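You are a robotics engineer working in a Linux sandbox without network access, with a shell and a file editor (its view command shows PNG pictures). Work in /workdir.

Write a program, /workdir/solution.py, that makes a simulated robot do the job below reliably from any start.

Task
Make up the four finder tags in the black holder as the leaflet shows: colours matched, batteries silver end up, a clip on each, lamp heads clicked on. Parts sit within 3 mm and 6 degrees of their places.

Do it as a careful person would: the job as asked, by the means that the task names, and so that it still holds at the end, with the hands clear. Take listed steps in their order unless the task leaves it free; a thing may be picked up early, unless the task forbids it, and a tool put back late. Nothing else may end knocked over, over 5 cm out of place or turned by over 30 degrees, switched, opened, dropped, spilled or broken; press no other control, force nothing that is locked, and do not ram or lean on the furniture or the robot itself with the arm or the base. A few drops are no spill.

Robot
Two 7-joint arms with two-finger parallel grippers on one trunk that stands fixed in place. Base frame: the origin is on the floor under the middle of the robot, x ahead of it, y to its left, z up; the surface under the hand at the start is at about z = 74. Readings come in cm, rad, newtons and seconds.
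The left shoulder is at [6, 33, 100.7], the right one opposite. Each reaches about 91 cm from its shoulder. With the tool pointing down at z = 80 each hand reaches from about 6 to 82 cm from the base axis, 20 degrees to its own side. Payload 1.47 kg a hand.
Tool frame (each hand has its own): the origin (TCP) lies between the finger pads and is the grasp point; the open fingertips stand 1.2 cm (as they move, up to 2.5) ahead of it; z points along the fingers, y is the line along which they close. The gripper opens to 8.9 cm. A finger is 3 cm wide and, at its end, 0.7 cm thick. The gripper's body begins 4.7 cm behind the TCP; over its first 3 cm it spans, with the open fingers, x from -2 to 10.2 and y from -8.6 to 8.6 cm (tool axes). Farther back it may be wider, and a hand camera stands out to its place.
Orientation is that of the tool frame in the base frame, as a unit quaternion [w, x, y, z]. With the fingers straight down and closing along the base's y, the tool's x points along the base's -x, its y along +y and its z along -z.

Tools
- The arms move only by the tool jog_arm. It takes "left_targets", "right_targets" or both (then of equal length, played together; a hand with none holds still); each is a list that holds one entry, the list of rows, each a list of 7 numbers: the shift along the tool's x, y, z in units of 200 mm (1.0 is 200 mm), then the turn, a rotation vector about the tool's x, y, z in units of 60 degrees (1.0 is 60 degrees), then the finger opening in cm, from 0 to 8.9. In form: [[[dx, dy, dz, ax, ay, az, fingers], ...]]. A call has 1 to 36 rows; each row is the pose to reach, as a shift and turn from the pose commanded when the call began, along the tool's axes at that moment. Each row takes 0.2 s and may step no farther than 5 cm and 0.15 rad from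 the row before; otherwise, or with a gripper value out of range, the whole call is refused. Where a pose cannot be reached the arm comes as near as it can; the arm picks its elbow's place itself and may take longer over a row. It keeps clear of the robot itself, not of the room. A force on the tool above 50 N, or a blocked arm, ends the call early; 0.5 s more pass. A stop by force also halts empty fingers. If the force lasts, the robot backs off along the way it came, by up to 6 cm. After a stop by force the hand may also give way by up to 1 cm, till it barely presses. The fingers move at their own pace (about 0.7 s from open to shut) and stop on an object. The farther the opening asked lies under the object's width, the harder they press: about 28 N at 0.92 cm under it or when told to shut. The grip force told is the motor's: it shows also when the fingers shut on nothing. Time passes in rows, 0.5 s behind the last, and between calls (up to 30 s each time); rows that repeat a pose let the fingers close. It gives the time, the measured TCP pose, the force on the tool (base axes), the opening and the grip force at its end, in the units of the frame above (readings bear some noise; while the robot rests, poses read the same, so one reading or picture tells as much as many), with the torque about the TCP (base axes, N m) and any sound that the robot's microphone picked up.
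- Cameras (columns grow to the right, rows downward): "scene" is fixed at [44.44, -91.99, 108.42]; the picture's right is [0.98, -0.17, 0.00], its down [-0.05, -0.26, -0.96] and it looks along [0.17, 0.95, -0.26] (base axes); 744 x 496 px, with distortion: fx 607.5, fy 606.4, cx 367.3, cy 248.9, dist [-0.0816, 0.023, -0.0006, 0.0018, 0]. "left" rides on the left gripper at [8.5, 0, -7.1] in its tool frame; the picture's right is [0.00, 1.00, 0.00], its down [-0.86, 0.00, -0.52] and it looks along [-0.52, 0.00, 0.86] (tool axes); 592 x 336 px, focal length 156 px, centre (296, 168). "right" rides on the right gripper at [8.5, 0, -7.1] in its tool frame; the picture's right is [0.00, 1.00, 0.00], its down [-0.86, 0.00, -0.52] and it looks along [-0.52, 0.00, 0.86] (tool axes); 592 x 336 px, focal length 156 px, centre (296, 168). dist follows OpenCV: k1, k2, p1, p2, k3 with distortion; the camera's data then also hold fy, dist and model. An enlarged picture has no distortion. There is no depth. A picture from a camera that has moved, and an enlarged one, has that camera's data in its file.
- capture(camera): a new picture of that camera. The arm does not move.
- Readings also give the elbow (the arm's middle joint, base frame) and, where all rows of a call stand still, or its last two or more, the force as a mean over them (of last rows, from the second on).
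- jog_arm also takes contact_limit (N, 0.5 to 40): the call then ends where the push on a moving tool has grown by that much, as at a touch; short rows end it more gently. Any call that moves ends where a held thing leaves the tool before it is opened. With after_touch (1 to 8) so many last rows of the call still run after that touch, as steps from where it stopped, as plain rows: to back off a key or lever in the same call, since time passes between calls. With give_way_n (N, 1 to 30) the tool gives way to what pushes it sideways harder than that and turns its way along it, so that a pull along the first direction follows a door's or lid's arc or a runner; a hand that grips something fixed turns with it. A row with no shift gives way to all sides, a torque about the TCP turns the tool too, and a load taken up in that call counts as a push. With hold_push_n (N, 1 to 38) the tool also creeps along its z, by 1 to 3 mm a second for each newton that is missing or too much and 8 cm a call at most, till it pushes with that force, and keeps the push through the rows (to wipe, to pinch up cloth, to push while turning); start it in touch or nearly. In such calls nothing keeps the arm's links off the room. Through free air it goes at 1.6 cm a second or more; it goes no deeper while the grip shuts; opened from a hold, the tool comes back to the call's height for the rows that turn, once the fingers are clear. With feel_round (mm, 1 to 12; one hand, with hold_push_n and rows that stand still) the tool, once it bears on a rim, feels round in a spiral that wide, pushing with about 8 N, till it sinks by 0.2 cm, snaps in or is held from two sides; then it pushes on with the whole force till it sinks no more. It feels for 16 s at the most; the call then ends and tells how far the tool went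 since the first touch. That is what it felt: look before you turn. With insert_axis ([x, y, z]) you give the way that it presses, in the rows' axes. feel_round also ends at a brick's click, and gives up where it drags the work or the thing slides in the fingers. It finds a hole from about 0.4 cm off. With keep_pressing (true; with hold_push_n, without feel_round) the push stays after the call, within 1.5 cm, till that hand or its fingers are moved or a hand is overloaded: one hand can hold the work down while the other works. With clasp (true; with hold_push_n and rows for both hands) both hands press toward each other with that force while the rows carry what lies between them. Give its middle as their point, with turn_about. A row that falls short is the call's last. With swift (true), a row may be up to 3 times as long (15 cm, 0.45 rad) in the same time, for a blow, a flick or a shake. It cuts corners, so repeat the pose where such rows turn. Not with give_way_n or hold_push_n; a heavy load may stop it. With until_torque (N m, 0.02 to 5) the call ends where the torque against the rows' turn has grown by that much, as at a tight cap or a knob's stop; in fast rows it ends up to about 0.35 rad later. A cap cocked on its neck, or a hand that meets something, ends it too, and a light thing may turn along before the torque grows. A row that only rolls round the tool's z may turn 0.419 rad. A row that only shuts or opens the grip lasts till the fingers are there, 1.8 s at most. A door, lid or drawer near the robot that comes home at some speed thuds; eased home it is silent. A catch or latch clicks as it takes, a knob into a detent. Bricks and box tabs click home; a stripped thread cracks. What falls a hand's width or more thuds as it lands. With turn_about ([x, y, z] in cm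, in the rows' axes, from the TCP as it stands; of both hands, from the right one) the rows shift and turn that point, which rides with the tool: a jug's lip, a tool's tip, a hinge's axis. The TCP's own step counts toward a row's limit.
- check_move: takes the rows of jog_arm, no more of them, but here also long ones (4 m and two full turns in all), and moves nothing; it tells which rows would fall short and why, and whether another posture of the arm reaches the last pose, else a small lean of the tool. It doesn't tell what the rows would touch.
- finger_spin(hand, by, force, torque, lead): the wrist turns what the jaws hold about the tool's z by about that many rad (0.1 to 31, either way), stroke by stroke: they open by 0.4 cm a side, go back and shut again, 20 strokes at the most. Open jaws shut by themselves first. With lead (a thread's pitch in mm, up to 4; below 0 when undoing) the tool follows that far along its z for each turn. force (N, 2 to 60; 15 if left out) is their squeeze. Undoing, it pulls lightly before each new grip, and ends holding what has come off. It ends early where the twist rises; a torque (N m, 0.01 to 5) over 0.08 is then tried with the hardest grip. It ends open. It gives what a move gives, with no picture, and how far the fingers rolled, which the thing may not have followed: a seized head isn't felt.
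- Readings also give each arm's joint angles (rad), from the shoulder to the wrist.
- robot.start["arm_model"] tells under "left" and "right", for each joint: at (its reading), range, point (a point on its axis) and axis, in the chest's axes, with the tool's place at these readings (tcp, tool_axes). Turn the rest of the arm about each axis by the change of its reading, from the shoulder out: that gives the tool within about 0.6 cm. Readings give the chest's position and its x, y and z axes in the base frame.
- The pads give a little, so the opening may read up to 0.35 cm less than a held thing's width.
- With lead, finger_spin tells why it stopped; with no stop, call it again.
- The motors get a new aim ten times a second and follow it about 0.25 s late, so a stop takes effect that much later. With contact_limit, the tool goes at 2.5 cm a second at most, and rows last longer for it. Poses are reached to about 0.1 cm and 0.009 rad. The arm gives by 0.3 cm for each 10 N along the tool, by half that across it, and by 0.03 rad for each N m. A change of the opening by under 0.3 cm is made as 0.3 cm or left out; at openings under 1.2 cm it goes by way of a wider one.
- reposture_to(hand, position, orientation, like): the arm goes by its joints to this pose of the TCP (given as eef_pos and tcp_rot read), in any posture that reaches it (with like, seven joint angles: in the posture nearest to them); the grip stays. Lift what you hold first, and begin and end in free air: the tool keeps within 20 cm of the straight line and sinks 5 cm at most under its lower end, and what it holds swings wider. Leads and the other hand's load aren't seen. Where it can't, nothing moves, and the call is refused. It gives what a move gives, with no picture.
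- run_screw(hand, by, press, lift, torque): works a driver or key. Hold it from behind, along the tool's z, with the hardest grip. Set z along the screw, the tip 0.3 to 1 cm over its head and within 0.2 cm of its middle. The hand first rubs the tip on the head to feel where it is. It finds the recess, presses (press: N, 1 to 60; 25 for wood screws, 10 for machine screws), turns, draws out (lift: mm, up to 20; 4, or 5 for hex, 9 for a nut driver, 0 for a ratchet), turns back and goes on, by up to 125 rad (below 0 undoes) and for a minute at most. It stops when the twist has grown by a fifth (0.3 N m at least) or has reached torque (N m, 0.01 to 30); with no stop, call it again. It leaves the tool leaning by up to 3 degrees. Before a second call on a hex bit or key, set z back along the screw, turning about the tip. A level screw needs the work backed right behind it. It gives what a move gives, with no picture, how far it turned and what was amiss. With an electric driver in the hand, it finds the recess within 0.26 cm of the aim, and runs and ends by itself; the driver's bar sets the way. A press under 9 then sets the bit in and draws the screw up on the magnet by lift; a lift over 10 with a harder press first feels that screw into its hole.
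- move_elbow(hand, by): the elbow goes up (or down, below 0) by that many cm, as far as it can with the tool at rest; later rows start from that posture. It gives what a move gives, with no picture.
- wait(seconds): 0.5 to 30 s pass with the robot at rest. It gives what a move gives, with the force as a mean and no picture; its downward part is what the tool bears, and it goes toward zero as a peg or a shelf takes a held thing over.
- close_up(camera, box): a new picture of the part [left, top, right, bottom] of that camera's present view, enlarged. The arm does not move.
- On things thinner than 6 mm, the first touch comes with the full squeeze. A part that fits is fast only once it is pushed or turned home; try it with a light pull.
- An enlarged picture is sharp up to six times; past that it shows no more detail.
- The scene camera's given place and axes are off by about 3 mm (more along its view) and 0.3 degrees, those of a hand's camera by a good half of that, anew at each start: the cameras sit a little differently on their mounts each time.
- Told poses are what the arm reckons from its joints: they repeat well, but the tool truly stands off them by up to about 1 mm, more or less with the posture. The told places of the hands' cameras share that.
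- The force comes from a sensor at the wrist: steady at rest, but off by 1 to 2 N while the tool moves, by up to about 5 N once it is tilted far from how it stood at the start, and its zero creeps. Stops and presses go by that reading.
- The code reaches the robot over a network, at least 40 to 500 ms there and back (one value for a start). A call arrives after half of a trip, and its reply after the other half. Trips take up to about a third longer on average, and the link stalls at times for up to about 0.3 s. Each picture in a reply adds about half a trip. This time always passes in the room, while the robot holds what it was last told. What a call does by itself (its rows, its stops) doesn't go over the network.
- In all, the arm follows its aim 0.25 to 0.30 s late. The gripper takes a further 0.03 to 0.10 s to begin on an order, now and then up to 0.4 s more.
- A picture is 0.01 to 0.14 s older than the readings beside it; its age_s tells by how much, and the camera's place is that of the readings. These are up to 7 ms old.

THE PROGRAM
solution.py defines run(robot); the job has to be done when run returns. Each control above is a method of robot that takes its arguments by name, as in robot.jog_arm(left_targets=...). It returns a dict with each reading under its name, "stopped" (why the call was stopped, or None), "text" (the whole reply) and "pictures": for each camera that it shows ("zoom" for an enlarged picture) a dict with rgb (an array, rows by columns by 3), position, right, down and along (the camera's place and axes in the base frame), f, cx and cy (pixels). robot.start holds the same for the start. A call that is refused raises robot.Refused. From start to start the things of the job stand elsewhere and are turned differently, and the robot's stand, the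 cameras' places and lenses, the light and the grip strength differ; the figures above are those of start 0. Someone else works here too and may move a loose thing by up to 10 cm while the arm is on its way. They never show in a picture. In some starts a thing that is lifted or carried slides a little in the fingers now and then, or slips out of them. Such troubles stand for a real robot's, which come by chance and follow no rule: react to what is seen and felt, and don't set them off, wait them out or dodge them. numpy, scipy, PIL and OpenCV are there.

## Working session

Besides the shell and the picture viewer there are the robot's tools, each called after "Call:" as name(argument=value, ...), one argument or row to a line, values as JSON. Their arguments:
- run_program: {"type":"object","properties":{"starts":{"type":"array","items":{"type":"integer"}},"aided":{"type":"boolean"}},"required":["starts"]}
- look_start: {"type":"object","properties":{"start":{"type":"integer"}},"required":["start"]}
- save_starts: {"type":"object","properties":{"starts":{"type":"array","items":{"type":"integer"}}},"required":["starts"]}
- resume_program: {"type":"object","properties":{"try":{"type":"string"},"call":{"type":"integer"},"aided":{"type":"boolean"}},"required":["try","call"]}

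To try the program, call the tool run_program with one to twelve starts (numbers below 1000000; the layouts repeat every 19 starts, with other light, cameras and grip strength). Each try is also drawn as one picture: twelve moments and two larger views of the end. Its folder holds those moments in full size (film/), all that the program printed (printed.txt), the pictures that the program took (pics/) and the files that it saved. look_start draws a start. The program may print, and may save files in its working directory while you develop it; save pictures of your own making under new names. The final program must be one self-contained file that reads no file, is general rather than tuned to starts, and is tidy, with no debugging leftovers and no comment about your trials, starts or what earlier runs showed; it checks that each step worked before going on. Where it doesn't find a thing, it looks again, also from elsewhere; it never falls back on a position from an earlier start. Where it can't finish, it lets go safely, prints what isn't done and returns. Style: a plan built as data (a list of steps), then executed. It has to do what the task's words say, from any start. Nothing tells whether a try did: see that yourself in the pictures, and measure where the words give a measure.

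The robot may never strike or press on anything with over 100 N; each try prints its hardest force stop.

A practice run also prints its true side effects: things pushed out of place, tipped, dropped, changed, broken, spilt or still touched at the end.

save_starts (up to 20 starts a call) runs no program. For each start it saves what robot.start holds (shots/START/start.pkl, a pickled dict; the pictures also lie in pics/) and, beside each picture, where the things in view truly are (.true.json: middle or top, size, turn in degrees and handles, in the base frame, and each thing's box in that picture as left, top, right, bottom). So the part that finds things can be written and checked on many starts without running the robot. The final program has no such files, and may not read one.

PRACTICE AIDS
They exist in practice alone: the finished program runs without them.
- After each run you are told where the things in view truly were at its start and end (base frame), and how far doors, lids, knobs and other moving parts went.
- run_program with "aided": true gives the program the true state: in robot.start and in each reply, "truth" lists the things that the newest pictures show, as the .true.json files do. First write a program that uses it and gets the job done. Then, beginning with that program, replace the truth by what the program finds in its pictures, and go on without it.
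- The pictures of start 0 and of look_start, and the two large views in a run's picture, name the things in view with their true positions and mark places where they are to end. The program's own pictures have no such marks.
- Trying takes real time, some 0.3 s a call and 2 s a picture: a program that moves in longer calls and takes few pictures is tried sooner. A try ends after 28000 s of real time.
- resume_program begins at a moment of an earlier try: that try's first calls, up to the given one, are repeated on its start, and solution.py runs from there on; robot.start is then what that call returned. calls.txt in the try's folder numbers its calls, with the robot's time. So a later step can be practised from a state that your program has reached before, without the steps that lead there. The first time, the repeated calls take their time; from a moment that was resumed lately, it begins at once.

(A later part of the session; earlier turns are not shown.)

Call:
run_program(
  starts=[172,173,174,175,176,177,178,179,180,181,182,183],
)

```text
start 172: the program ran to its end; ended at 1216 s after 610 calls; force stops 0; side effects: none; picture: runs/043_start172/film.png
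truly, at the start (base frame, cm): tag barrel middle [67.2, -1.9, 77.2], turned -130.0 degrees; battery middle [61.1, 18.3, 76.7], turned -90.0 degrees; parcel clip middle [66.5, 2.7, 75.2], turned 27.0 degrees; tag barrel middle [64.4, 8.0, 77.2], turned -5.0 degrees; battery middle [61.1, 13.1, 76.7], turned -90.0 degrees; parcel clip middle [46.6, 0.8, 74.4], turned 28.0 degrees; tag barrel middle [63.6, 27.8, 77.2], turned 99.0 degrees; battery middle [61.1, 7.9, 76.7], turned -90.0 degrees; parcel clip middle [52.3, -23.9, 74.4], turned -144.0 degrees; tag barrel middle [48.8, -13.7, 77.2], turned 130.0 degrees; battery middle [61.1, 2.7, 76.7], turned -90.0 degrees; parcel clip middle [63.5, -14.4, 75.7], turned 43.0 degrees; lamp head middle [54.4, 2.4, 75.3], turned -28.0 degrees; lamp head middle [71.0, -22.6, 75.3], turned -40.0 degrees; lamp head middle [52.0, -6.4, 75.3], turned 119.0 degrees; lamp head middle [63.3, -6.8, 75.3], turned -139.0 degrees
truly, at the end (base frame, cm): tag barrel middle [72.1, 5.3, 77.8], turned -130.0 degrees; parcel clip middle [72.0, -7.0, 78.7], turned -90.0 degrees; tag barrel middle [72.1, -0.8, 77.8], turned -6.0 degrees; parcel clip middle [72.0, 5.3, 78.7], turned -90.0 degrees; tag barrel middle [72.1, -7.1, 77.8], turned 114.0 degrees; parcel clip middle [71.9, -0.8, 78.7], turned -91.0 degrees; tag barrel middle [72.2, -13.3, 77.8], turned 130.0 degrees; parcel clip middle [72.0, -13.3, 78.7], turned -89.0 degrees; lamp head middle [72.1, 5.3, 82.5], turned -150.0 degrees; lamp head middle [72.1, -0.8, 82.5], turned 165.0 degrees; lamp head middle [72.1, -7.1, 82.5], turned -88.0 degrees; lamp head middle [72.2, -13.3, 82.6], turned -156.0 degrees; green plug middle [52.7, 33.6, 74.5], turned -180.0 degrees
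the blue lamp head can't be fitted as it is held; trying again
All four tags are made up.

start 173: the program ran to its end; ended at 1153 s after 486 calls; force stops 0; side effects: none; picture: runs/043_start173/film.png
truly, at the start (base frame, cm): tag barrel middle [53.7, 1.5, 77.2], turned 35.0 degrees; battery middle [51.1, 23.3, 76.7], turned -90.0 degrees; parcel clip middle [42.9, 21.4, 74.4], turned 20.0 degrees; tag barrel middle [48.2, 31.8, 77.2], turned -41.0 degrees; battery middle [51.1, 18.1, 76.7], turned -90.0 degrees; parcel clip middle [62.4, 17.9, 74.4], turned -31.0 degrees; tag barrel middle [67.0, -21.6, 77.2], turned -87.0 degrees; battery middle [51.1, 12.9, 76.7], turned -90.0 degrees; parcel clip middle [36.1, -20.1, 74.4], turned 100.0 degrees; tag barrel middle [57.8, 23.0, 77.2], turned 132.0 degrees; battery middle [51.1, 7.7, 76.7], turned -90.0 degrees; parcel clip middle [56.8, -26.3, 74.4], turned -132.0 degrees; lamp head middle [42.5, -24.0, 75.3], turned 60.0 degrees; lamp head middle [54.7, 6.5, 75.2], turned -31.0 degrees; lamp head middle [44.9, 2.4, 75.3], turned 114.0 degrees; lamp head middle [37.3, -11.7, 75.3], turned 108.0 degrees
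truly, at the end (base frame, cm): tag barrel middle [62.1, 10.3, 77.8], turned 36.0 degrees; parcel clip middle [62.0, 4.1, 78.7], turned -89.0 degrees; tag barrel middle [62.1, 4.1, 77.8], turned -41.0 degrees; battery middle [62.1, 4.1, 79.6], turned -78.0 degrees; parcel clip middle [62.0, 10.3, 78.7], turned -90.0 degrees; tag barrel middle [62.1, -2.1, 77.8], turned -86.0 degrees; battery middle [62.1, -2.2, 79.6], turned -76.0 degrees; parcel clip middle [61.9, -8.3, 78.7], turned -89.0 degrees; tag barrel middle [62.1, -8.3, 77.8], turned 146.0 degrees; parcel clip middle [62.0, -2.1, 78.7], turned -91.0 degrees; lamp head middle [62.1, 10.3, 82.5], turned -122.0 degrees; lamp head middle [62.1, 4.1, 82.5], turned 154.0 degrees; lamp head middle [62.1, -2.1, 82.6], turned -151.0 degrees; lamp head middle [62.1, -8.3, 82.5], turned -76.0 degrees; white plug middle [38.6, 48.0, 74.5], turned -180.0 degrees; yellow plug middle [46.8, 52.7, 74.6], turned -180.0 degrees
All four tags are made up.

start 174: the program ran to its end; ended at 1000 s after 529 calls; force stops 0; side effects: none; picture: runs/043_start174/film.png
truly, at the start (base frame, cm): tag barrel middle [35.2, 11.3, 77.2], turned 30.0 degrees; battery middle [46.1, 8.3, 76.7], turned -90.0 degrees; parcel clip middle [63.1, -36.9, 74.4], turned -89.0 degrees; tag barrel middle [48.0, -15.4, 77.2], turned 164.0 degrees; battery middle [46.1, 3.1, 76.7], turned -90.0 degrees; parcel clip middle [49.0, -35.8, 74.6], turned -49.0 degrees; tag barrel middle [44.8, -10.6, 77.2], turned 37.0 degrees; battery middle [46.1, -2.1, 76.7], turned -90.0 degrees; parcel clip middle [33.5, -13.1, 74.4], turned -2.0 degrees; tag barrel middle [35.2, -4.8, 77.2], turned -169.0 degrees; battery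 middle [46.1, -7.3, 76.7], turned -90.0 degrees; parcel clip middle [62.0, -29.5, 74.4], turned 63.0 degrees; lamp head middle [34.5, -30.9, 75.3], turned 0.0 degrees; lamp head middle [35.3, -39.3, 75.3], turned 127.0 degrees; lamp head middle [37.9, -20.8, 75.3], turned 114.0 degrees; lamp head middle [43.4, -40.3, 75.3], turned 81.0 degrees
truly, at the end (base frame, cm): tag barrel middle [57.1, -4.7, 77.8], turned 30.0 degrees; parcel clip middle [57.0, -10.9, 78.7], turned -89.0 degrees; tag barrel middle [57.1, -10.9, 77.8], turned 162.0 degrees; parcel clip middle [57.0, -23.3, 78.7], turned -91.0 degrees; tag barrel middle [57.1, -17.1, 77.8], turned 82.0 degrees; parcel clip middle [57.0, -4.7, 78.7], turned -90.0 degrees; tag barrel middle [57.1, -23.3, 77.8], turned 161.0 degrees; parcel clip middle [57.0, -17.1, 78.7], turned -90.0 degrees; lamp head middle [57.1, -4.7, 82.5], turned 120.0 degrees; lamp head middle [57.1, -10.9, 82.5], turned -165.0 degrees; lamp head middle [57.1, -17.1, 82.5], turned -91.0 degrees; lamp head middle [57.1, -23.3, 82.5], turned -110.0 degrees; tag leaflet middle [79.8, -13.1, 87.3], turned -84.0 degrees; white plug middle [33.6, 33.0, 74.5], turned 180.0 degrees; yellow plug middle [41.8, 37.6, 74.6], turned 180.0 degrees; red plug middle [50.0, 36.8, 74.6], turned 180.0 degrees
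All four tags are made up.

start 175: the program ran to its end; ended at 1131 s after 517 calls; force stops 0; side effects: none; picture: runs/043_start175/film.png
truly, at the start (base frame, cm): tag barrel middle [65.6, 17.2, 77.2], turned 119.0 degrees; battery middle [51.1, 18.3, 76.7], turned -90.0 degrees; parcel clip middle [56.8, 12.4, 74.4], turned 82.0 degrees; tag barrel middle [44.9, -6.7, 77.2], turned 152.0 degrees; battery middle [51.1, 13.1, 76.7], turned -90.0 degrees; parcel clip middle [69.0, -19.3, 74.4], turned -43.0 degrees; tag barrel middle [47.5, -13.3, 77.2], turned -163.0 degrees; battery middle [51.1, 7.9, 76.7], turned -90.0 degrees; parcel clip middle [50.4, -3.5, 74.4], turned 21.0 degrees; tag barrel middle [43.9, 1.2, 77.2], turned -12.0 degrees; battery middle [51.1, 2.7, 76.7], turned -90.0 degrees; parcel clip middle [65.3, -26.7, 74.4], turned -89.0 degrees; lamp head middle [38.8, -13.0, 75.3], turned -89.0 degrees; lamp head middle [40.6, -26.0, 75.3], turned 161.0 degrees; lamp head middle [47.1, -26.4, 75.3], turned -112.0 degrees; lamp head middle [46.4, -19.4, 75.3], turned -133.0 degrees
truly, at the end (base frame, cm): tag barrel middle [62.1, 5.3, 77.8], turned 119.0 degrees; parcel clip middle [62.0, 5.3, 78.7], turned -90.0 degrees; tag barrel middle [62.1, -0.9, 77.8], turned 156.0 degrees; battery middle [62.1, -0.9, 79.6], turned -78.0 degrees; parcel clip middle [62.0, -7.1, 78.7], turned -92.0 degrees; tag barrel middle [62.1, -7.1, 77.8], turned -161.0 degrees; battery middle [62.2, -7.1, 79.6], turned -81.0 degrees; parcel clip middle [62.0, -0.9, 78.7], turned -89.0 degrees; tag barrel middle [62.1, -13.2, 77.8], turned -12.0 degrees; battery middle [62.1, -13.2, 79.6], turned -76.0 degrees; parcel clip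 middle [62.0, -13.2, 78.7], turned -91.0 degrees; lamp head middle [62.1, 5.3, 82.5], turned 151.0 degrees; lamp head middle [62.1, -0.9, 82.6], turned -150.0 degrees; lamp head middle [62.1, -7.1, 82.5], turned -78.0 degrees; lamp head middle [62.1, -13.2, 82.5], turned -139.0 degrees; white plug middle [38.6, 43.0, 74.5], turned -180.0 degrees
the blue lamp head can't be fitted as it is held; trying again
All four tags are made up.

start 176: the program ran to its end; ended at 1023 s after 536 calls; force stops 0; side effects: none; picture: runs/043_start176/film.png
truly, at the start (base frame, cm): tag barrel middle [40.4, 12.1, 77.2], turned 89.0 degrees; battery middle [46.1, 23.3, 76.7], turned -90.0 degrees; parcel clip middle [43.3, 1.4, 74.4], turned 109.0 degrees; tag barrel middle [35.0, 23.1, 77.2], turned -152.0 degrees; battery middle [46.1, 18.1, 76.7], turned -90.0 degrees; parcel clip middle [36.0, 16.2, 74.4], turned -70.0 degrees; tag barrel middle [38.4, -4.9, 77.2], turned -129.0 degrees; battery middle [46.1, 12.9, 76.7], turned -90.0 degrees; parcel clip middle [59.7, -18.0, 74.4], turned -168.0 degrees; tag barrel middle [32.0, -4.4, 77.2], turned 1.0 degrees; battery middle [46.1, 7.7, 76.7], turned -90.0 degrees; parcel clip middle [32.0, -22.2, 74.4], turned -167.0 degrees; lamp head middle [55.1, -23.8, 75.3], turned -102.0 degrees; lamp head middle [40.0, -25.4, 75.3], turned 125.0 degrees; lamp head middle [34.3, -14.0, 75.3], turned -16.0 degrees; lamp head middle [39.2, -20.0, 75.3], turned -130.0 degrees
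truly, at the end (base frame, cm): tag barrel middle [57.1, 10.3, 77.8], turned 89.0 degrees; parcel clip middle [57.0, 10.3, 78.7], turned -89.0 degrees; tag barrel middle [57.1, 4.1, 77.8], turned -152.0 degrees; parcel clip middle [57.0, -2.0, 78.7], turned -91.0 degrees; tag barrel middle [57.1, -2.1, 77.8], turned -129.0 degrees; parcel clip middle [57.0, 4.1, 78.7], turned -89.0 degrees; tag barrel middle [57.1, -8.3, 77.8], turned 6.0 degrees; parcel clip middle [57.0, -8.3, 78.7], turned -90.0 degrees; lamp head middle [57.1, 10.3, 82.5], turned 162.0 degrees; lamp head middle [57.1, 4.1, 82.5], turned 149.0 degrees; lamp head middle [57.1, -2.1, 82.5], turned -79.0 degrees; lamp head middle [57.1, -8.3, 82.5], turned -149.0 degrees; white plug middle [33.6, 48.0, 74.5], turned -180.0 degrees; yellow plug middle [41.8, 52.7, 74.6], turned -180.0 degrees; green plug middle [37.7, 38.6, 74.5], turned -180.0 degrees; red plug middle [50.0, 51.8, 74.6], turned -180.0 degrees
All four tags are made up.

start 177: the program ran to its end; ended at 1073 s after 515 calls; force stops 0; side effects: none; picture: runs/043_start177/film.png
truly, at the start (base frame, cm): tag barrel middle [31.9, 27.8, 77.2], turned 158.0 degrees; battery middle [46.1, 18.3, 76.7], turned -90.0 degrees; parcel clip middle [42.5, -4.5, 74.4], turned 100.0 degrees; tag barrel middle [51.1, 3.6, 77.2], turned 143.0 degrees; battery middle [46.1, 13.1, 76.7], turned -90.0 degrees; parcel clip middle [31.6, -11.9, 74.4], turned 15.0 degrees; tag barrel middle [51.1, 13.9, 77.2], turned -82.0 degrees; battery middle [46.1, 7.9, 76.7], turned -90.0 degrees; parcel clip middle [32.5, -20.8, 74.4], turned 118.0 degrees; tag barrel middle [32.9, 14.8, 77.2], turned -175.0 degrees; battery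 middle [46.1, 2.7, 76.7], turned -90.0 degrees; parcel clip middle [35.1, 5.4, 74.4], turned 58.0 degrees; lamp head middle [52.1, -5.2, 75.3], turned -96.0 degrees; lamp head middle [37.6, -7.6, 75.3], turned -106.0 degrees; lamp head middle [50.2, -18.5, 75.3], turned 65.0 degrees; lamp head middle [39.9, -18.0, 75.3], turned 87.0 degrees
truly, at the end (base frame, cm): tag barrel middle [57.1, 5.3, 77.8], turned 158.0 degrees; parcel clip middle [57.0, 5.3, 78.7], turned -89.0 degrees; tag barrel middle [57.1, -0.8, 77.8], turned 143.0 degrees; parcel clip middle [57.0, -7.1, 78.7], turned -90.0 degrees; tag barrel middle [57.1, -7.1, 77.8], turned -82.0 degrees; parcel clip middle [56.9, -13.3, 78.7], turned -89.0 degrees; tag barrel middle [57.1, -13.3, 77.8], turned -176.0 degrees; parcel clip middle [57.0, -0.8, 78.7], turned -91.0 degrees; lamp head middle [57.1, 5.3, 82.5], turned 87.0 degrees; lamp head middle [57.1, -0.8, 82.6], turned -151.0 degrees; lamp head middle [57.1, -7.1, 82.5], turned -177.0 degrees; lamp head middle [57.1, -13.3, 82.5], turned -149.0 degrees; tag leaflet middle [74.7, -6.2, 87.3], turned -83.0 degrees
All four tags are made up.

start 178: the program ran to its end; ended at 1287 s after 556 calls; force stops 0; side effects: none; picture: runs/043_start178/film.png
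truly, at the start (base frame, cm): tag barrel middle [55.4, 16.6, 77.2], turned 89.0 degrees; battery middle [61.1, 28.3, 76.7], turned -90.0 degrees; parcel clip middle [79.8, -14.4, 74.4], turned -91.0 degrees; tag barrel middle [52.3, 22.6, 77.2], turned 73.0 degrees; battery middle [61.1, 23.1, 76.7], turned -90.0 degrees; parcel clip middle [54.5, -11.5, 74.4], turned -43.0 degrees; tag barrel middle [47.3, -11.9, 77.2], turned -54.0 degrees; battery middle [61.1, 17.9, 76.7], turned -90.0 degrees; parcel clip middle [47.8, 13.4, 74.4], turned 145.0 degrees; tag barrel middle [54.1, -6.1, 77.2], turned 119.0 degrees; battery middle [61.1, 12.7, 76.7], turned -90.0 degrees; parcel clip middle [66.9, -2.3, 74.4], turned -14.0 degrees; lamp head middle [47.7, -21.2, 75.3], turned -166.0 degrees; lamp head middle [77.0, -19.6, 75.3], turned 10.0 degrees; lamp head middle [66.4, 4.5, 75.3], turned -82.0 degrees; lamp head middle [55.7, 1.3, 75.3], turned -116.0 degrees
truly, at the end (base frame, cm): tag barrel middle [72.1, 15.3, 77.8], turned 89.0 degrees; parcel clip middle [72.0, -3.3, 78.7], turned -90.0 degrees; tag barrel middle [72.1, 9.1, 77.8], turned 68.0 degrees; parcel clip middle [72.0, 2.9, 78.7], turned -90.0 degrees; tag barrel middle [72.1, 2.9, 77.8], turned -54.0 degrees; parcel clip middle [72.0, 9.1, 78.7], turned -89.0 degrees; tag barrel middle [72.1, -3.3, 77.8], turned 119.0 degrees; parcel clip middle [72.0, 15.3, 78.7], turned -89.0 degrees; lamp head middle [72.1, 15.3, 82.5], turned -148.0 degrees; lamp head middle [72.1, 9.1, 82.5], turned 175.0 degrees; lamp head middle [72.1, 2.9, 82.5], turned -164.0 degrees; lamp head middle [72.1, -3.3, 82.6], turned -46.0 degrees; tag leaflet middle [88.8, 13.1, 87.3], turned -93.0 degrees; green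 plug middle [52.7, 43.6, 74.5], turned -180.0 degrees
the blue lamp head has been moved; trying again
All four tags are made up.

start 179: the program ran to its end; ended at 998 s after 552 calls; force stops 0; side effects: none; picture: runs/043_start179/film.png
truly, at the start (base frame, cm): tag barrel middle [65.5, 23.0, 77.2], turned -23.0 degrees; battery middle [51.1, 18.3, 76.7], turned -90.0 degrees; parcel clip middle [61.1, 16.3, 74.4], turned 153.0 degrees; tag barrel middle [48.8, -5.4, 77.2], turned 175.0 degrees; battery middle [51.1, 13.1, 76.7], turned -90.0 degrees; parcel clip middle [41.7, -20.8, 74.4], turned 136.0 degrees; tag barrel middle [56.2, 8.7, 77.2], turned -77.0 degrees; battery middle [51.1, 7.9, 76.7], turned -90.0 degrees; parcel clip middle [41.6, 2.7, 74.4], turned 177.0 degrees; tag barrel middle [40.7, 12.0, 77.2], turned -153.0 degrees; battery middle [51.1, 2.7, 76.7], turned -90.0 degrees; parcel clip middle [51.8, -32.2, 74.4], turned -40.0 degrees; lamp head middle [57.5, -16.0, 75.3], turned 49.0 degrees; lamp head middle [58.3, -32.6, 75.3], turned 98.0 degrees; lamp head middle [42.9, -30.6, 75.3], turned 129.0 degrees; lamp head middle [64.2, -29.6, 75.3], turned -53.0 degrees
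truly, at the end (base frame, cm): tag barrel middle [62.1, 5.3, 77.8], turned -24.0 degrees; parcel clip middle [62.0, 5.4, 78.7], turned -91.0 degrees; tag barrel middle [62.1, -0.8, 77.8], turned 175.0 degrees; parcel clip middle [62.0, -7.0, 78.7], turned -91.0 degrees; tag barrel middle [62.2, -7.1, 77.8], turned -77.0 degrees; parcel clip middle [62.0, -0.9, 78.7], turned -89.0 degrees; tag barrel middle [62.1, -13.3, 77.8], turned -138.0 degrees; parcel clip middle [62.0, -13.3, 78.7], turned -89.0 degrees; lamp head middle [62.1, 5.3, 82.5], turned 136.0 degrees; lamp head middle [62.1, -0.8, 82.5], turned 151.0 degrees; lamp head middle [62.2, -7.1, 82.5], turned -76.0 degrees; lamp head middle [62.1, -13.3, 82.5], turned -130.0 degrees; white plug middle [38.6, 43.0, 74.5], turned -180.0 degrees; yellow plug middle [46.8, 47.7, 74.6], turned -180.0 degrees; green plug middle [42.7, 33.6, 74.5], turned -180.0 degrees; red plug middle [55.0, 46.8, 74.6], turned -180.0 degrees
All four tags are made up.

start 180: the program ran to its end; ended at 1065 s after 546 calls; force stops 0; side effects: none; picture: runs/043_start180/film.png
truly, at the start (base frame, cm): tag barrel middle [49.7, 4.5, 77.2], turned 86.0 degrees; battery middle [51.1, 23.3, 76.7], turned -90.0 degrees; parcel clip middle [56.2, 13.4, 74.4], turned 102.0 degrees; tag barrel middle [67.8, 18.0, 77.2], turned -160.0 degrees; battery middle [51.1, 18.1, 76.7], turned -90.0 degrees; parcel clip middle [57.8, -11.0, 74.4], turned 24.0 degrees; tag barrel middle [43.9, -9.8, 77.2], turned -88.0 degrees; battery middle [51.1, 12.9, 76.7], turned -90.0 degrees; parcel clip middle [39.6, -1.9, 74.4], turned -46.0 degrees; tag barrel middle [54.8, 32.3, 77.2], turned -29.0 degrees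; battery middle [51.1, 7.7, 76.7], turned -90.0 degrees; parcel clip middle [59.0, 8.1, 75.8], turned -42.0 degrees; lamp head middle [42.7, -16.4, 75.3], turned -163.0 degrees; lamp head middle [62.2, -20.2, 75.3], turned -121.0 degrees; lamp head middle [42.9, 11.2, 75.3], turned -158.0 degrees; lamp head middle [55.1, 0.4, 75.3], turned -100.0 degrees
truly, at the end (base frame, cm): tag barrel middle [62.1, 10.3, 77.8], turned -163.0 degrees; parcel clip middle [62.0, -2.1, 78.7], turned -90.0 degrees; tag barrel middle [62.1, 4.1, 77.8], turned -161.0 degrees; parcel clip middle [62.0, 10.3, 78.7], turned -89.0 degrees; tag barrel middle [62.1, -2.1, 77.8], turned -88.0 degrees; parcel clip middle [61.9, 4.1, 78.7], turned -89.0 degrees; tag barrel middle [62.1, -8.3, 77.8], turned -44.0 degrees; parcel clip middle [62.0, -8.3, 78.7], turned -88.0 degrees; lamp head middle [62.1, 10.3, 82.5], turned 75.0 degrees; lamp head middle [62.1, 4.1, 82.5], turned 166.0 degrees; lamp head middle [62.1, -2.1, 82.5], turned -149.0 degrees; lamp head middle [62.1, -8.3, 82.5], turned -179.0 degrees; steel roller middle [55.7, -45.0, 76.4], turned 0.0 degrees; green plug middle [42.7, 38.6, 74.5], turned -180.0 degrees
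the left arm was stopped: stopped in row 5 (left hand): the held thing left the tool; the commanded ; trying again
All four tags are made up.

start 181: the program ran to its end; ended at 991 s after 486 calls; force stops 0; side effects: none; picture: runs/043_start181/film.png
truly, at the start (base frame, cm): tag barrel middle [42.7, 25.4, 77.2], turned -136.0 degrees; battery middle [51.1, 18.3, 76.7], turned -90.0 degrees; parcel clip middle [59.7, -16.2, 75.2], turned -63.0 degrees; tag barrel middle [39.8, 6.6, 77.2], turned 121.0 degrees; battery middle [51.1, 13.1, 76.7], turned -90.0 degrees; parcel clip middle [40.0, -11.7, 74.4], turned -26.0 degrees; tag barrel middle [58.1, 19.4, 77.2], turned 155.0 degrees; battery middle [51.1, 7.9, 76.7], turned -90.0 degrees; parcel clip middle [41.7, -18.2, 74.4], turned 60.0 degrees; tag barrel middle [47.1, 11.4, 77.2], turned 132.0 degrees; battery middle [51.1, 2.7, 76.7], turned -90.0 degrees; parcel clip middle [61.3, -28.0, 74.4], turned 82.0 degrees; lamp head middle [42.6, -4.1, 75.3], turned 49.0 degrees; lamp head middle [49.9, -5.6, 75.3], turned -46.0 degrees; lamp head middle [34.7, -3.4, 75.3], turned -143.0 degrees; lamp head middle [68.7, -25.1, 75.3], turned -135.0 degrees
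truly, at the end (base frame, cm): tag barrel middle [62.1, 5.3, 77.8], turned -126.0 degrees; parcel clip middle [62.0, -13.3, 78.7], turned -89.0 degrees; tag barrel middle [62.1, -0.9, 77.8], turned 130.0 degrees; battery middle [62.1, -0.9, 79.6], turned -99.0 degrees; parcel clip middle [61.9, 5.3, 78.7], turned -89.0 degrees; tag barrel middle [62.1, -7.1, 77.8], turned 154.0 degrees; parcel clip middle [62.0, -0.9, 78.7], turned -90.0 degrees; tag barrel middle [62.1, -13.3, 77.8], turned 118.0 degrees; parcel clip middle [62.0, -7.1, 78.7], turned -90.0 degrees; lamp head middle [62.1, 5.3, 82.5], turned 151.0 degrees; lamp head middle [62.1, -0.9, 82.5], turned -166.0 degrees; lamp head middle [62.1, -7.1, 82.6], turned -150.0 degrees; lamp head middle [62.1, -13.3, 82.5], turned 165.0 degrees; white plug middle [38.6, 43.0, 74.5], turned -180.0 degrees; yellow plug middle [46.8, 47.7, 74.6], turned -180.0 degrees; tag leaflet middle [77.3, 6.0, 87.3], turned -78.0 degrees
All four tags are made up.

start 182: the program ran to its end; ended at 1096 s after 515 calls; force stops 0; side effects: none; picture: runs/043_start182/film.png
truly, at the start (base frame, cm): tag barrel middle [39.1, 19.5, 77.2], turned -77.0 degrees; battery middle [46.1, 18.3, 76.7], turned -90.0 degrees; parcel clip middle [53.9, -11.8, 75.8], turned -73.0 degrees; tag barrel middle [31.9, -5.8, 77.2], turned -112.0 degrees; battery middle [46.1, 13.1, 76.7], turned -90.0 degrees; parcel clip middle [35.8, -21.4, 74.4], turned 46.0 degrees; tag barrel middle [43.7, 25.1, 77.2], turned -95.0 degrees; battery middle [46.1, 7.9, 76.7], turned -90.0 degrees; parcel clip middle [51.3, 7.4, 74.4], turned -175.0 degrees; tag barrel middle [34.3, 0.6, 77.2], turned 15.0 degrees; battery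 middle [46.1, 2.7, 76.7], turned -90.0 degrees; parcel clip middle [63.1, -29.9, 74.4], turned -69.0 degrees; lamp head middle [46.2, -31.0, 75.3], turned 65.0 degrees; lamp head middle [41.3, 5.8, 75.3], turned 137.0 degrees; lamp head middle [49.6, -24.4, 75.3], turned -90.0 degrees; lamp head middle [46.1, -4.5, 75.3], turned 170.0 degrees
truly, at the end (base frame, cm): tag barrel middle [57.2, 5.3, 77.8], turned -76.0 degrees; battery middle [57.1, 5.3, 79.6], turned -88.0 degrees; parcel clip middle [57.0, 5.3, 78.7], turned -90.0 degrees; tag barrel middle [57.1, -0.8, 77.8], turned -113.0 degrees; battery middle [57.1, -0.8, 79.6], turned -94.0 degrees; parcel clip middle [56.9, -7.0, 78.7], turned -90.0 degrees; tag barrel middle [57.0, -7.1, 77.8], turned -94.0 degrees; battery middle [57.0, -7.1, 79.6], turned -98.0 degrees; parcel clip middle [57.0, -13.2, 78.7], turned -89.0 degrees; tag barrel middle [57.1, -13.3, 77.8], turned 31.0 degrees; battery middle [57.1, -13.3, 79.6], turned -104.0 degrees; parcel clip middle [57.0, -0.8, 78.7], turned -89.0 degrees; lamp head middle [83.6, -21.3, 75.3], turned -115.0 degrees; lamp head middle [41.3, 5.8, 75.3], turned 137.0 degrees; lamp head middle [57.2, 5.3, 82.6], turned -126.0 degrees; lamp head middle [46.1, -4.5, 75.3], turned 170.0 degrees
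the clip does not lie as it did; trying again
the right arm was stopped: stopped in row 7 (right hand): the held thing left the tool; the commande; trying again
the lamp head does not sit in the red tag; trying again
no lamp head for the red tag is to be seen
Not done: lamp head of the red tag, lamp head of the yellow tag, lamp head of the green tag, lamp head of the blue tag
cut by the dev guard

start 183: the program ran to its end; ended at 915 s after 480 calls; force stops 0; side effects: none; picture: runs/043_start183/film.png
truly, at the start (base frame, cm): tag barrel middle [42.1, 25.8, 77.2], turned 83.0 degrees; battery middle [46.1, 13.3, 76.7], turned -90.0 degrees; parcel clip middle [49.8, -9.5, 74.4], turned -109.0 degrees; tag barrel middle [41.5, -5.3, 77.2], turned -7.0 degrees; battery middle [46.1, 8.1, 76.7], turned -90.0 degrees; parcel clip middle [39.2, -33.8, 74.4], turned -88.0 degrees; tag barrel middle [50.3, -14.7, 77.2], turned 122.0 degrees; battery middle [46.1, 2.9, 76.7], turned -90.0 degrees; parcel clip middle [51.7, -28.0, 74.4], turned 143.0 degrees; tag barrel middle [41.7, 20.3, 77.2], turned 59.0 degrees; battery middle [46.1, -2.3, 76.7], turned -90.0 degrees; parcel clip middle [58.2, -29.6, 74.4], turned -5.0 degrees; lamp head middle [34.3, -19.6, 75.3], turned -129.0 degrees; lamp head middle [33.6, -25.9, 75.3], turned 93.0 degrees; lamp head middle [34.0, 0.7, 75.3], turned -40.0 degrees; lamp head middle [39.7, -13.5, 75.3], turned 154.0 degrees
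truly, at the end (base frame, cm): tag barrel middle [57.1, 0.3, 77.8], turned 83.0 degrees; parcel clip middle [57.0, 0.2, 78.7], turned -89.0 degrees; tag barrel middle [57.1, -5.9, 77.8], turned -7.0 degrees; parcel clip middle [57.0, -18.3, 78.7], turned -91.0 degrees; tag barrel middle [57.1, -12.1, 77.8], turned 122.0 degrees; parcel clip middle [57.0, -12.1, 78.7], turned -90.0 degrees; tag barrel middle [57.1, -18.2, 77.8], turned 74.0 degrees; parcel clip middle [57.0, -5.9, 78.7], turned -90.0 degrees; lamp head middle [57.1, 0.2, 82.6], turned -151.0 degrees; lamp head middle [57.1, -5.9, 82.5], turned -151.0 degrees; lamp head middle [57.1, -12.1, 82.5], turned -150.0 degrees; lamp head middle [57.1, -18.2, 82.5], turned -165.0 degrees; white plug middle [33.6, 38.0, 74.5], turned -180.0 degrees; yellow plug middle [41.8, 42.7, 74.6], turned -180.0 degrees; red plug middle [50.0, 41.8, 74.6], turned -180.0 degrees; green plug middle [37.7, 28.6, 74.5], turned -180.0 degrees
the clip does not sit in the red tag
Not done: clip of the red tag
cut by the dev guard
```

```bash
cd /workdir; ls; ls runs | tail -30; wc -l src/*.py; grep 'MOVE\|TROUBLE\|inspect\|verify\|find\|lost\|   view' runs/043_start182/log.txt | head -150
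```

```text
build.py
dev
pics
runs
shots
solution.py
src
start0
tmp
038_start105
038_start106
038_start107
038_start108
038_start109
039_start107
040_start102
040_start104
040_start107
040_start110
040_start111
040_start112
040_start113
040_start114
040_start115
040_start116
041_start115
042_start115
043_start172
043_start173
043_start174
043_start175
043_start176
043_start177
043_start178
043_start179
043_start180
043_start181
043_start182
043_start183
    13 src/a_head.py
   215 src/b_geometry.py
   188 src/c_things.py
   477 src/d_vision.py
   197 src/e_arm.py
   353 src/f_planner.py
   360 src/g_bench.py
   359 src/h_hands.py
   360 src/i_job.py
  2522 total
   view 0 f 846
   view 1 f 846
   view 2 f 925
   view 3 f 156
   view 4 f 264
   view 5 f 156
   view 6 f 263
   view 7 f 262
   view 8 f 156
   view 9 f 262
   view 10 f 260
   view 11 f 329
   view 12 f 156
find red barrel [39.14 19.24 77.17] 0.885
find yellow barrel [32.14 -5.956 77.17] 0.870
find green barrel [43.69 24.84 77.17] 0.887
find blue barrel [34.24 0.694 77.17] 0.878
find red lamp head [46.14 -31.16 75.23] 0.804
find yellow lamp head [41.24 5.594 75.23] 0.785
find green lamp head [49.64 -24.51 75.23] 0.850
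find blue lamp head [46.14 -4.556 75.23] 0.890
find clip [45.79 35.34 75.52] 0.498
find clip [51.04 7.344 74.33] 0.899
find clip [35.64 -21.36 74.33] 0.890
find clip [53.84 -11.91 75.52] 0.738
find clip [63.99 -29.76 75.52] 0.864
find clip [68.54 -12.61 75.52] 0.438
find clip [67.84 -5.256 75.52] 0.409
find clip [69.24 -19.26 75.52] 0.650
find clip [39.49 -35.36 75.52] 0.392
find clip [41.94 -34.31 75.52] 0.409
find clip [66.44 11.54 75.52] 0.401
find clip [30.04 -33.61 75.52] 0.438
find clip [68.89 -16.81 75.52] 0.647
find clip [67.49 0.344 75.52] 0.353
find clip [53.66 -11.81 78.10] 0.734
find clip [55.76 -10.76 77.77] 0.809
MOVE red red barrel left fit 0.475 [39.01 19.40 79.37]z[-0.001 0.005 -1.000]x[0.866 -0.500 -0.003] lean 0.000 0.900 spin 0.000
   view 13 f 156
   view 14 f 511
   view 15 f 384
   view 16 f 393
   view 17 f 394
   view 18 f 386
   view 19 f 395
   view 20 f 482
verify red barrel 0.880 [0.108 -0.039 0.028] 
MOVE yellow yellow barrel left fit 0.448 [31.85 -5.865 79.27]z[0.000 0.003 -1.000]x[0.500 -0.866 -0.002] lean 0.000 0.900 spin 0.000
   view 21 f 156
   view 22 f 505
   view 23 f 379
   view 24 f 390
   view 25 f 390
   view 26 f 498
   view 27 f 391
   view 28 f 476
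verify yellow barrel 0.861 [0.089 -0.069 0.147] 
MOVE green green barrel left fit 0.449 [43.66 25.00 79.27]z[-0.004 0.006 -1.000]x[0.966 -0.259 -0.005] lean 0.000 0.900 spin 0.000
   view 29 f 156
   view 30 f 545
   view 31 f 404
   view 32 f 415
   view 33 f 416
   view 34 f 434
   view 35 f 416
   view 36 f 513
verify green barrel 0.859 [-0.029 -0.034 0.030] 
MOVE blue blue barrel left fit 0.539 [34.24 0.562 79.27]z[-0.003 0.001 -1.000]x[0.707 -0.707 -0.003] lean 0.000 0.900 spin 0.000
   view 37 f 156
   view 38 f 495
   view 39 f 374
   view 40 f 383
   view 41 f 390
   view 42 f 457
   view 43 f 392
   view 44 f 478
verify blue barrel 0.838 [0.029 -0.015 0.038] 
MOVE blue battery left fit 0.258 [45.82 2.891 79.80]z[0.126 -0.130 -0.983]x[0.696 -0.695 0.181] lean 10.000 0.900 spin 0.000
   view 45 f 156
   view 46 f 761
   view 47 f 556
   view 48 f 578
   view 49 f 581
   view 50 f 607
   view 51 f 550
   view 52 f 774
verify battery 0.650 [0.003 -0.061 0.136] 
MOVE green battery left fit 0.268 [45.80 8.082 79.80]z[0.127 -0.123 -0.984]x[0.696 -0.696 0.177] lean 10.000 0.900 spin 0.000
   view 53 f 156
   view 54 f 754
   view 55 f 556
   view 56 f 575
   view 57 f 578
   view 58 f 609
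   view 59 f 543
   view 60 f 775
verify battery 0.656 [0.078 -0.008 0.128] 
MOVE yellow battery left fit 0.266 [45.73 13.14 79.80]z[0.156 -0.046 -0.987]x[0.953 -0.255 0.163] lean 10.000 0.900 spin 0.000
   view 61 f 156
   view 62 f 837
   view 63 f 607
   view 64 f 627
   view 65 f 632
   view 66 f 706
   view 67 f 587
   view 68 f 863
verify battery 0.661 [0.060 -0.007 0.305] 
MOVE red battery left fit 0.274 [45.70 18.25 79.79]z[0.169 0.003 -0.986]x[0.986 -0.001 0.169] lean 10.000 0.900 spin 0.000
   view 69 f 156
   view 70 f 935
   view 71 f 694
   view 72 f 718
   view 73 f 718
   view 74 f 857
   view 75 f 646
   view 76 f 935
verify battery 0.628 [0.077 -0.035 0.402] 
   view 77 f 785
   view 78 f 671
inspect clip 0.735 [53.90 -11.82 76.56]z[-0.169 -0.002 0.986]x[-0.942 -0.295 -0.162]
MOVE red clip left fit 4.040 [53.46 -11.83 79.17]z[0.169 0.002 -0.986]x[0.985 0.038 0.169] lean 0.000 0.900 spin 15.000
   view 79 f 156
   view 80 f 935
   view 81 f 725
   view 82 f 752
   view 83 f 665
   view 84 f 699
   view 85 f 652
   view 86 f 772
verify clip 0.838 [-0.068 0.005 -0.096] 1.338
   view 87 f 643
   view 88 f 682
verify clip 0.815 [-0.083 0.024 -0.067] -0.045
   view 89 f 590
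   view 90 f 846
   view 91 f 846
   view 92 f 925
   view 93 f 156
   view 94 f 769
inspect clip 0.868 [63.62 -29.71 74.83]z[0.637 0.239 0.733]x[-0.686 -0.259 0.680]
MOVE yellow clip right fit 3.155 [63.88 -29.62 77.00]z[-0.014 -0.005 -1.000]x[0.936 0.352 -0.015] lean 42.000 0.900 spin 0.000
   view 95 f 156
   view 96 f 777
   view 97 f 590
   view 98 f 615
   view 99 f 825
   view 100 f 935
   view 101 f 815
   view 102 f 935
verify clip 0.853 [-0.025 0.077 -0.044] 1.300
```

```bash
cd /workdir; grep 'MOVE\|TROUBLE\|inspect\|verify\|find\|lost' runs/043_start183/log.txt | tail -60
```

```text
find green lamp head [34.07 0.560 75.20] 0.832
find blue lamp head [39.67 -13.44 75.20] 0.923
find clip [51.57 -28.14 74.30] 0.892
find clip [45.62 30.31 75.49] 0.545
find clip [49.82 -9.590 74.30] 0.866
find clip [38.97 -34.09 74.30] 0.876
find clip [58.22 -29.54 74.30] 0.898
MOVE red red barrel left fit 0.454 [42.08 25.69 79.34]z[-0.001 -0.003 -1.000]x[0.966 -0.259 0.000] lean 0.000 0.900 spin 0.000
verify red barrel 0.883 [0.067 -0.106 0.063] 
MOVE yellow yellow barrel left fit 0.449 [41.48 -5.425 79.24]z[-0.002 -0.001 -1.000]x[0.707 -0.707 -0.000] lean 0.000 0.900 spin 0.000
verify yellow barrel 0.865 [0.009 -0.064 0.076] 
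MOVE green green barrel left fit 0.477 [50.23 -14.81 79.24]z[-0.001 -0.003 -1.000]x[0.966 -0.259 -0.000] lean 0.000 0.900 spin 0.000
verify green barrel 0.870 [0.022 -0.066 0.032] 
MOVE blue blue barrel left fit 0.651 [41.63 20.37 79.22]z[0.042 -0.164 -0.986]x[0.255 -0.952 0.169] lean 10.000 0.900 spin 0.000
verify blue barrel 0.879 [0.075 -0.069 0.154] 
MOVE blue battery left fit 0.265 [45.79 -2.179 79.81]z[0.126 -0.128 -0.984]x[0.696 -0.695 0.179] lean 10.000 0.900 spin 0.000
verify battery 0.681 [0.017 -0.087 0.101] 
MOVE green battery left fit 0.256 [45.74 2.951 79.79]z[0.154 -0.091 -0.984]x[0.852 -0.492 0.179] lean 10.000 0.900 spin 0.000
verify battery 0.652 [0.072 -0.003 0.114] 
MOVE yellow battery left fit 0.266 [45.74 8.145 79.78]z[0.150 -0.089 -0.985]x[0.853 -0.492 0.174] lean 10.000 0.900 spin 0.000
verify battery 0.666 [0.029 -0.054 0.172] 
MOVE red battery left fit 0.270 [45.81 13.40 79.77]z[0.120 -0.121 -0.985]x[0.697 -0.697 0.171] lean 10.000 0.900 spin 0.000
verify battery 0.683 [0.062 -0.053 0.190] 
inspect clip 0.895 [50.34 -9.825 74.76]z[0.640 -0.223 0.735]x[-0.695 0.241 0.678]
MOVE red clip left fit 3.462 [50.59 -9.913 76.97]z[-0.011 0.005 -1.000]x[0.945 -0.328 -0.012] lean 42.000 0.900 spin 0.000
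verify clip 0.871 [-0.008 -0.080 -0.087] 0.310
verify clip 0.853 [-0.036 -0.131 -0.071] 0.933
inspect clip 0.868 [58.22 -29.00 74.70]z[0.060 0.672 0.738]x[-0.065 -0.735 0.675]
MOVE yellow clip right fit 3.370 [58.24 -28.74 76.96]z[-0.000 -0.008 -1.000]x[0.089 0.996 -0.008] lean 42.000 0.900 spin 0.000
verify clip 0.864 [0.080 0.041 0.001] 1.461
verify clip 0.859 [0.111 0.026 0.029] 0.827
inspect clip 0.788 [51.41 -28.57 74.89]z[-0.408 -0.541 0.735]x[0.436 0.592 0.678]
MOVE green clip right fit 3.622 [51.48 -29.00 77.00]z[-0.117 0.123 -0.985]x[-0.741 -0.672 0.004] lean 42.000 0.900 spin 15.000
verify clip 0.875 [0.026 -0.049 -0.008] 0.790
verify clip 0.858 [0.043 -0.050 0.000] 0.518
inspect clip 0.854 [40.00 -33.80 74.90]z[0.674 0.023 0.738]x[-0.737 -0.034 0.675]
MOVE blue clip right fit 3.238 [40.27 -33.48 77.02]z[-0.017 -0.168 -0.986]x[0.988 -0.153 0.009] lean 42.000 0.900 spin 15.000
verify clip 0.852 [-0.036 -0.002 -0.051] -1.647
verify clip 0.890 [-0.005 -0.030 0.008] -1.128
verify battery 0.582 [0.125 0.068 0.071] 
verify clip 0.773 [0.091 0.046 0.113] 1.166
verify battery 0.664 [-0.217 0.027 0.255] 
verify clip 0.793 [0.049 0.048 -0.074] 1.037
verify battery 0.671 [-0.133 0.057 0.292] 
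verify clip 0.850 [-0.001 0.041 -0.054] 0.600
verify battery 0.660 [-0.015 0.004 0.001] 
verify clip 0.841 [-0.002 -0.015 -0.003] -1.058
MOVE red red lamp head left fit 4.422 [33.77 -20.33 77.18]z[0.129 0.156 -0.979]x[-0.624 -0.755 -0.203] lean 80.000 0.900 spin 0.000
verify red lamp head 0.617 [0.118 0.013 0.037] 
MOVE yellow yellow lamp head left fit 4.325 [33.45 -25.39 77.09]z[0.018 -0.374 -0.927]x[-0.045 0.926 -0.374] lean 70.000 0.900 spin 0.000
verify yellow lamp head 0.630 [0.069 0.016 -0.013] 
verify yellow lamp head 0.608 [-0.001 -0.041 -0.133] 
MOVE green green lamp head left fit 3.679 [34.60 -0.022 77.18]z[-0.156 0.133 -0.979]x[0.743 -0.637 -0.205] lean 80.000 0.900 spin 0.000
verify green lamp head 0.609 [0.095 0.024 -0.020] 
verify green lamp head 0.667 [0.050 0.045 -0.137] 
MOVE blue blue lamp head left fit 3.991 [38.91 -13.29 77.21]z[0.181 -0.088 -0.979]x[-0.880 0.430 -0.202] lean 80.000 0.900 spin 0.000
verify blue lamp head 0.728 [0.028 0.026 -0.044] 
verify blue lamp head 0.686 [0.179 0.056 0.016] 
verify clip 0.633 [0.010 0.076 -0.162] 0.764
verify clip 0.692 [0.027 0.089 0.455] 0.842
```

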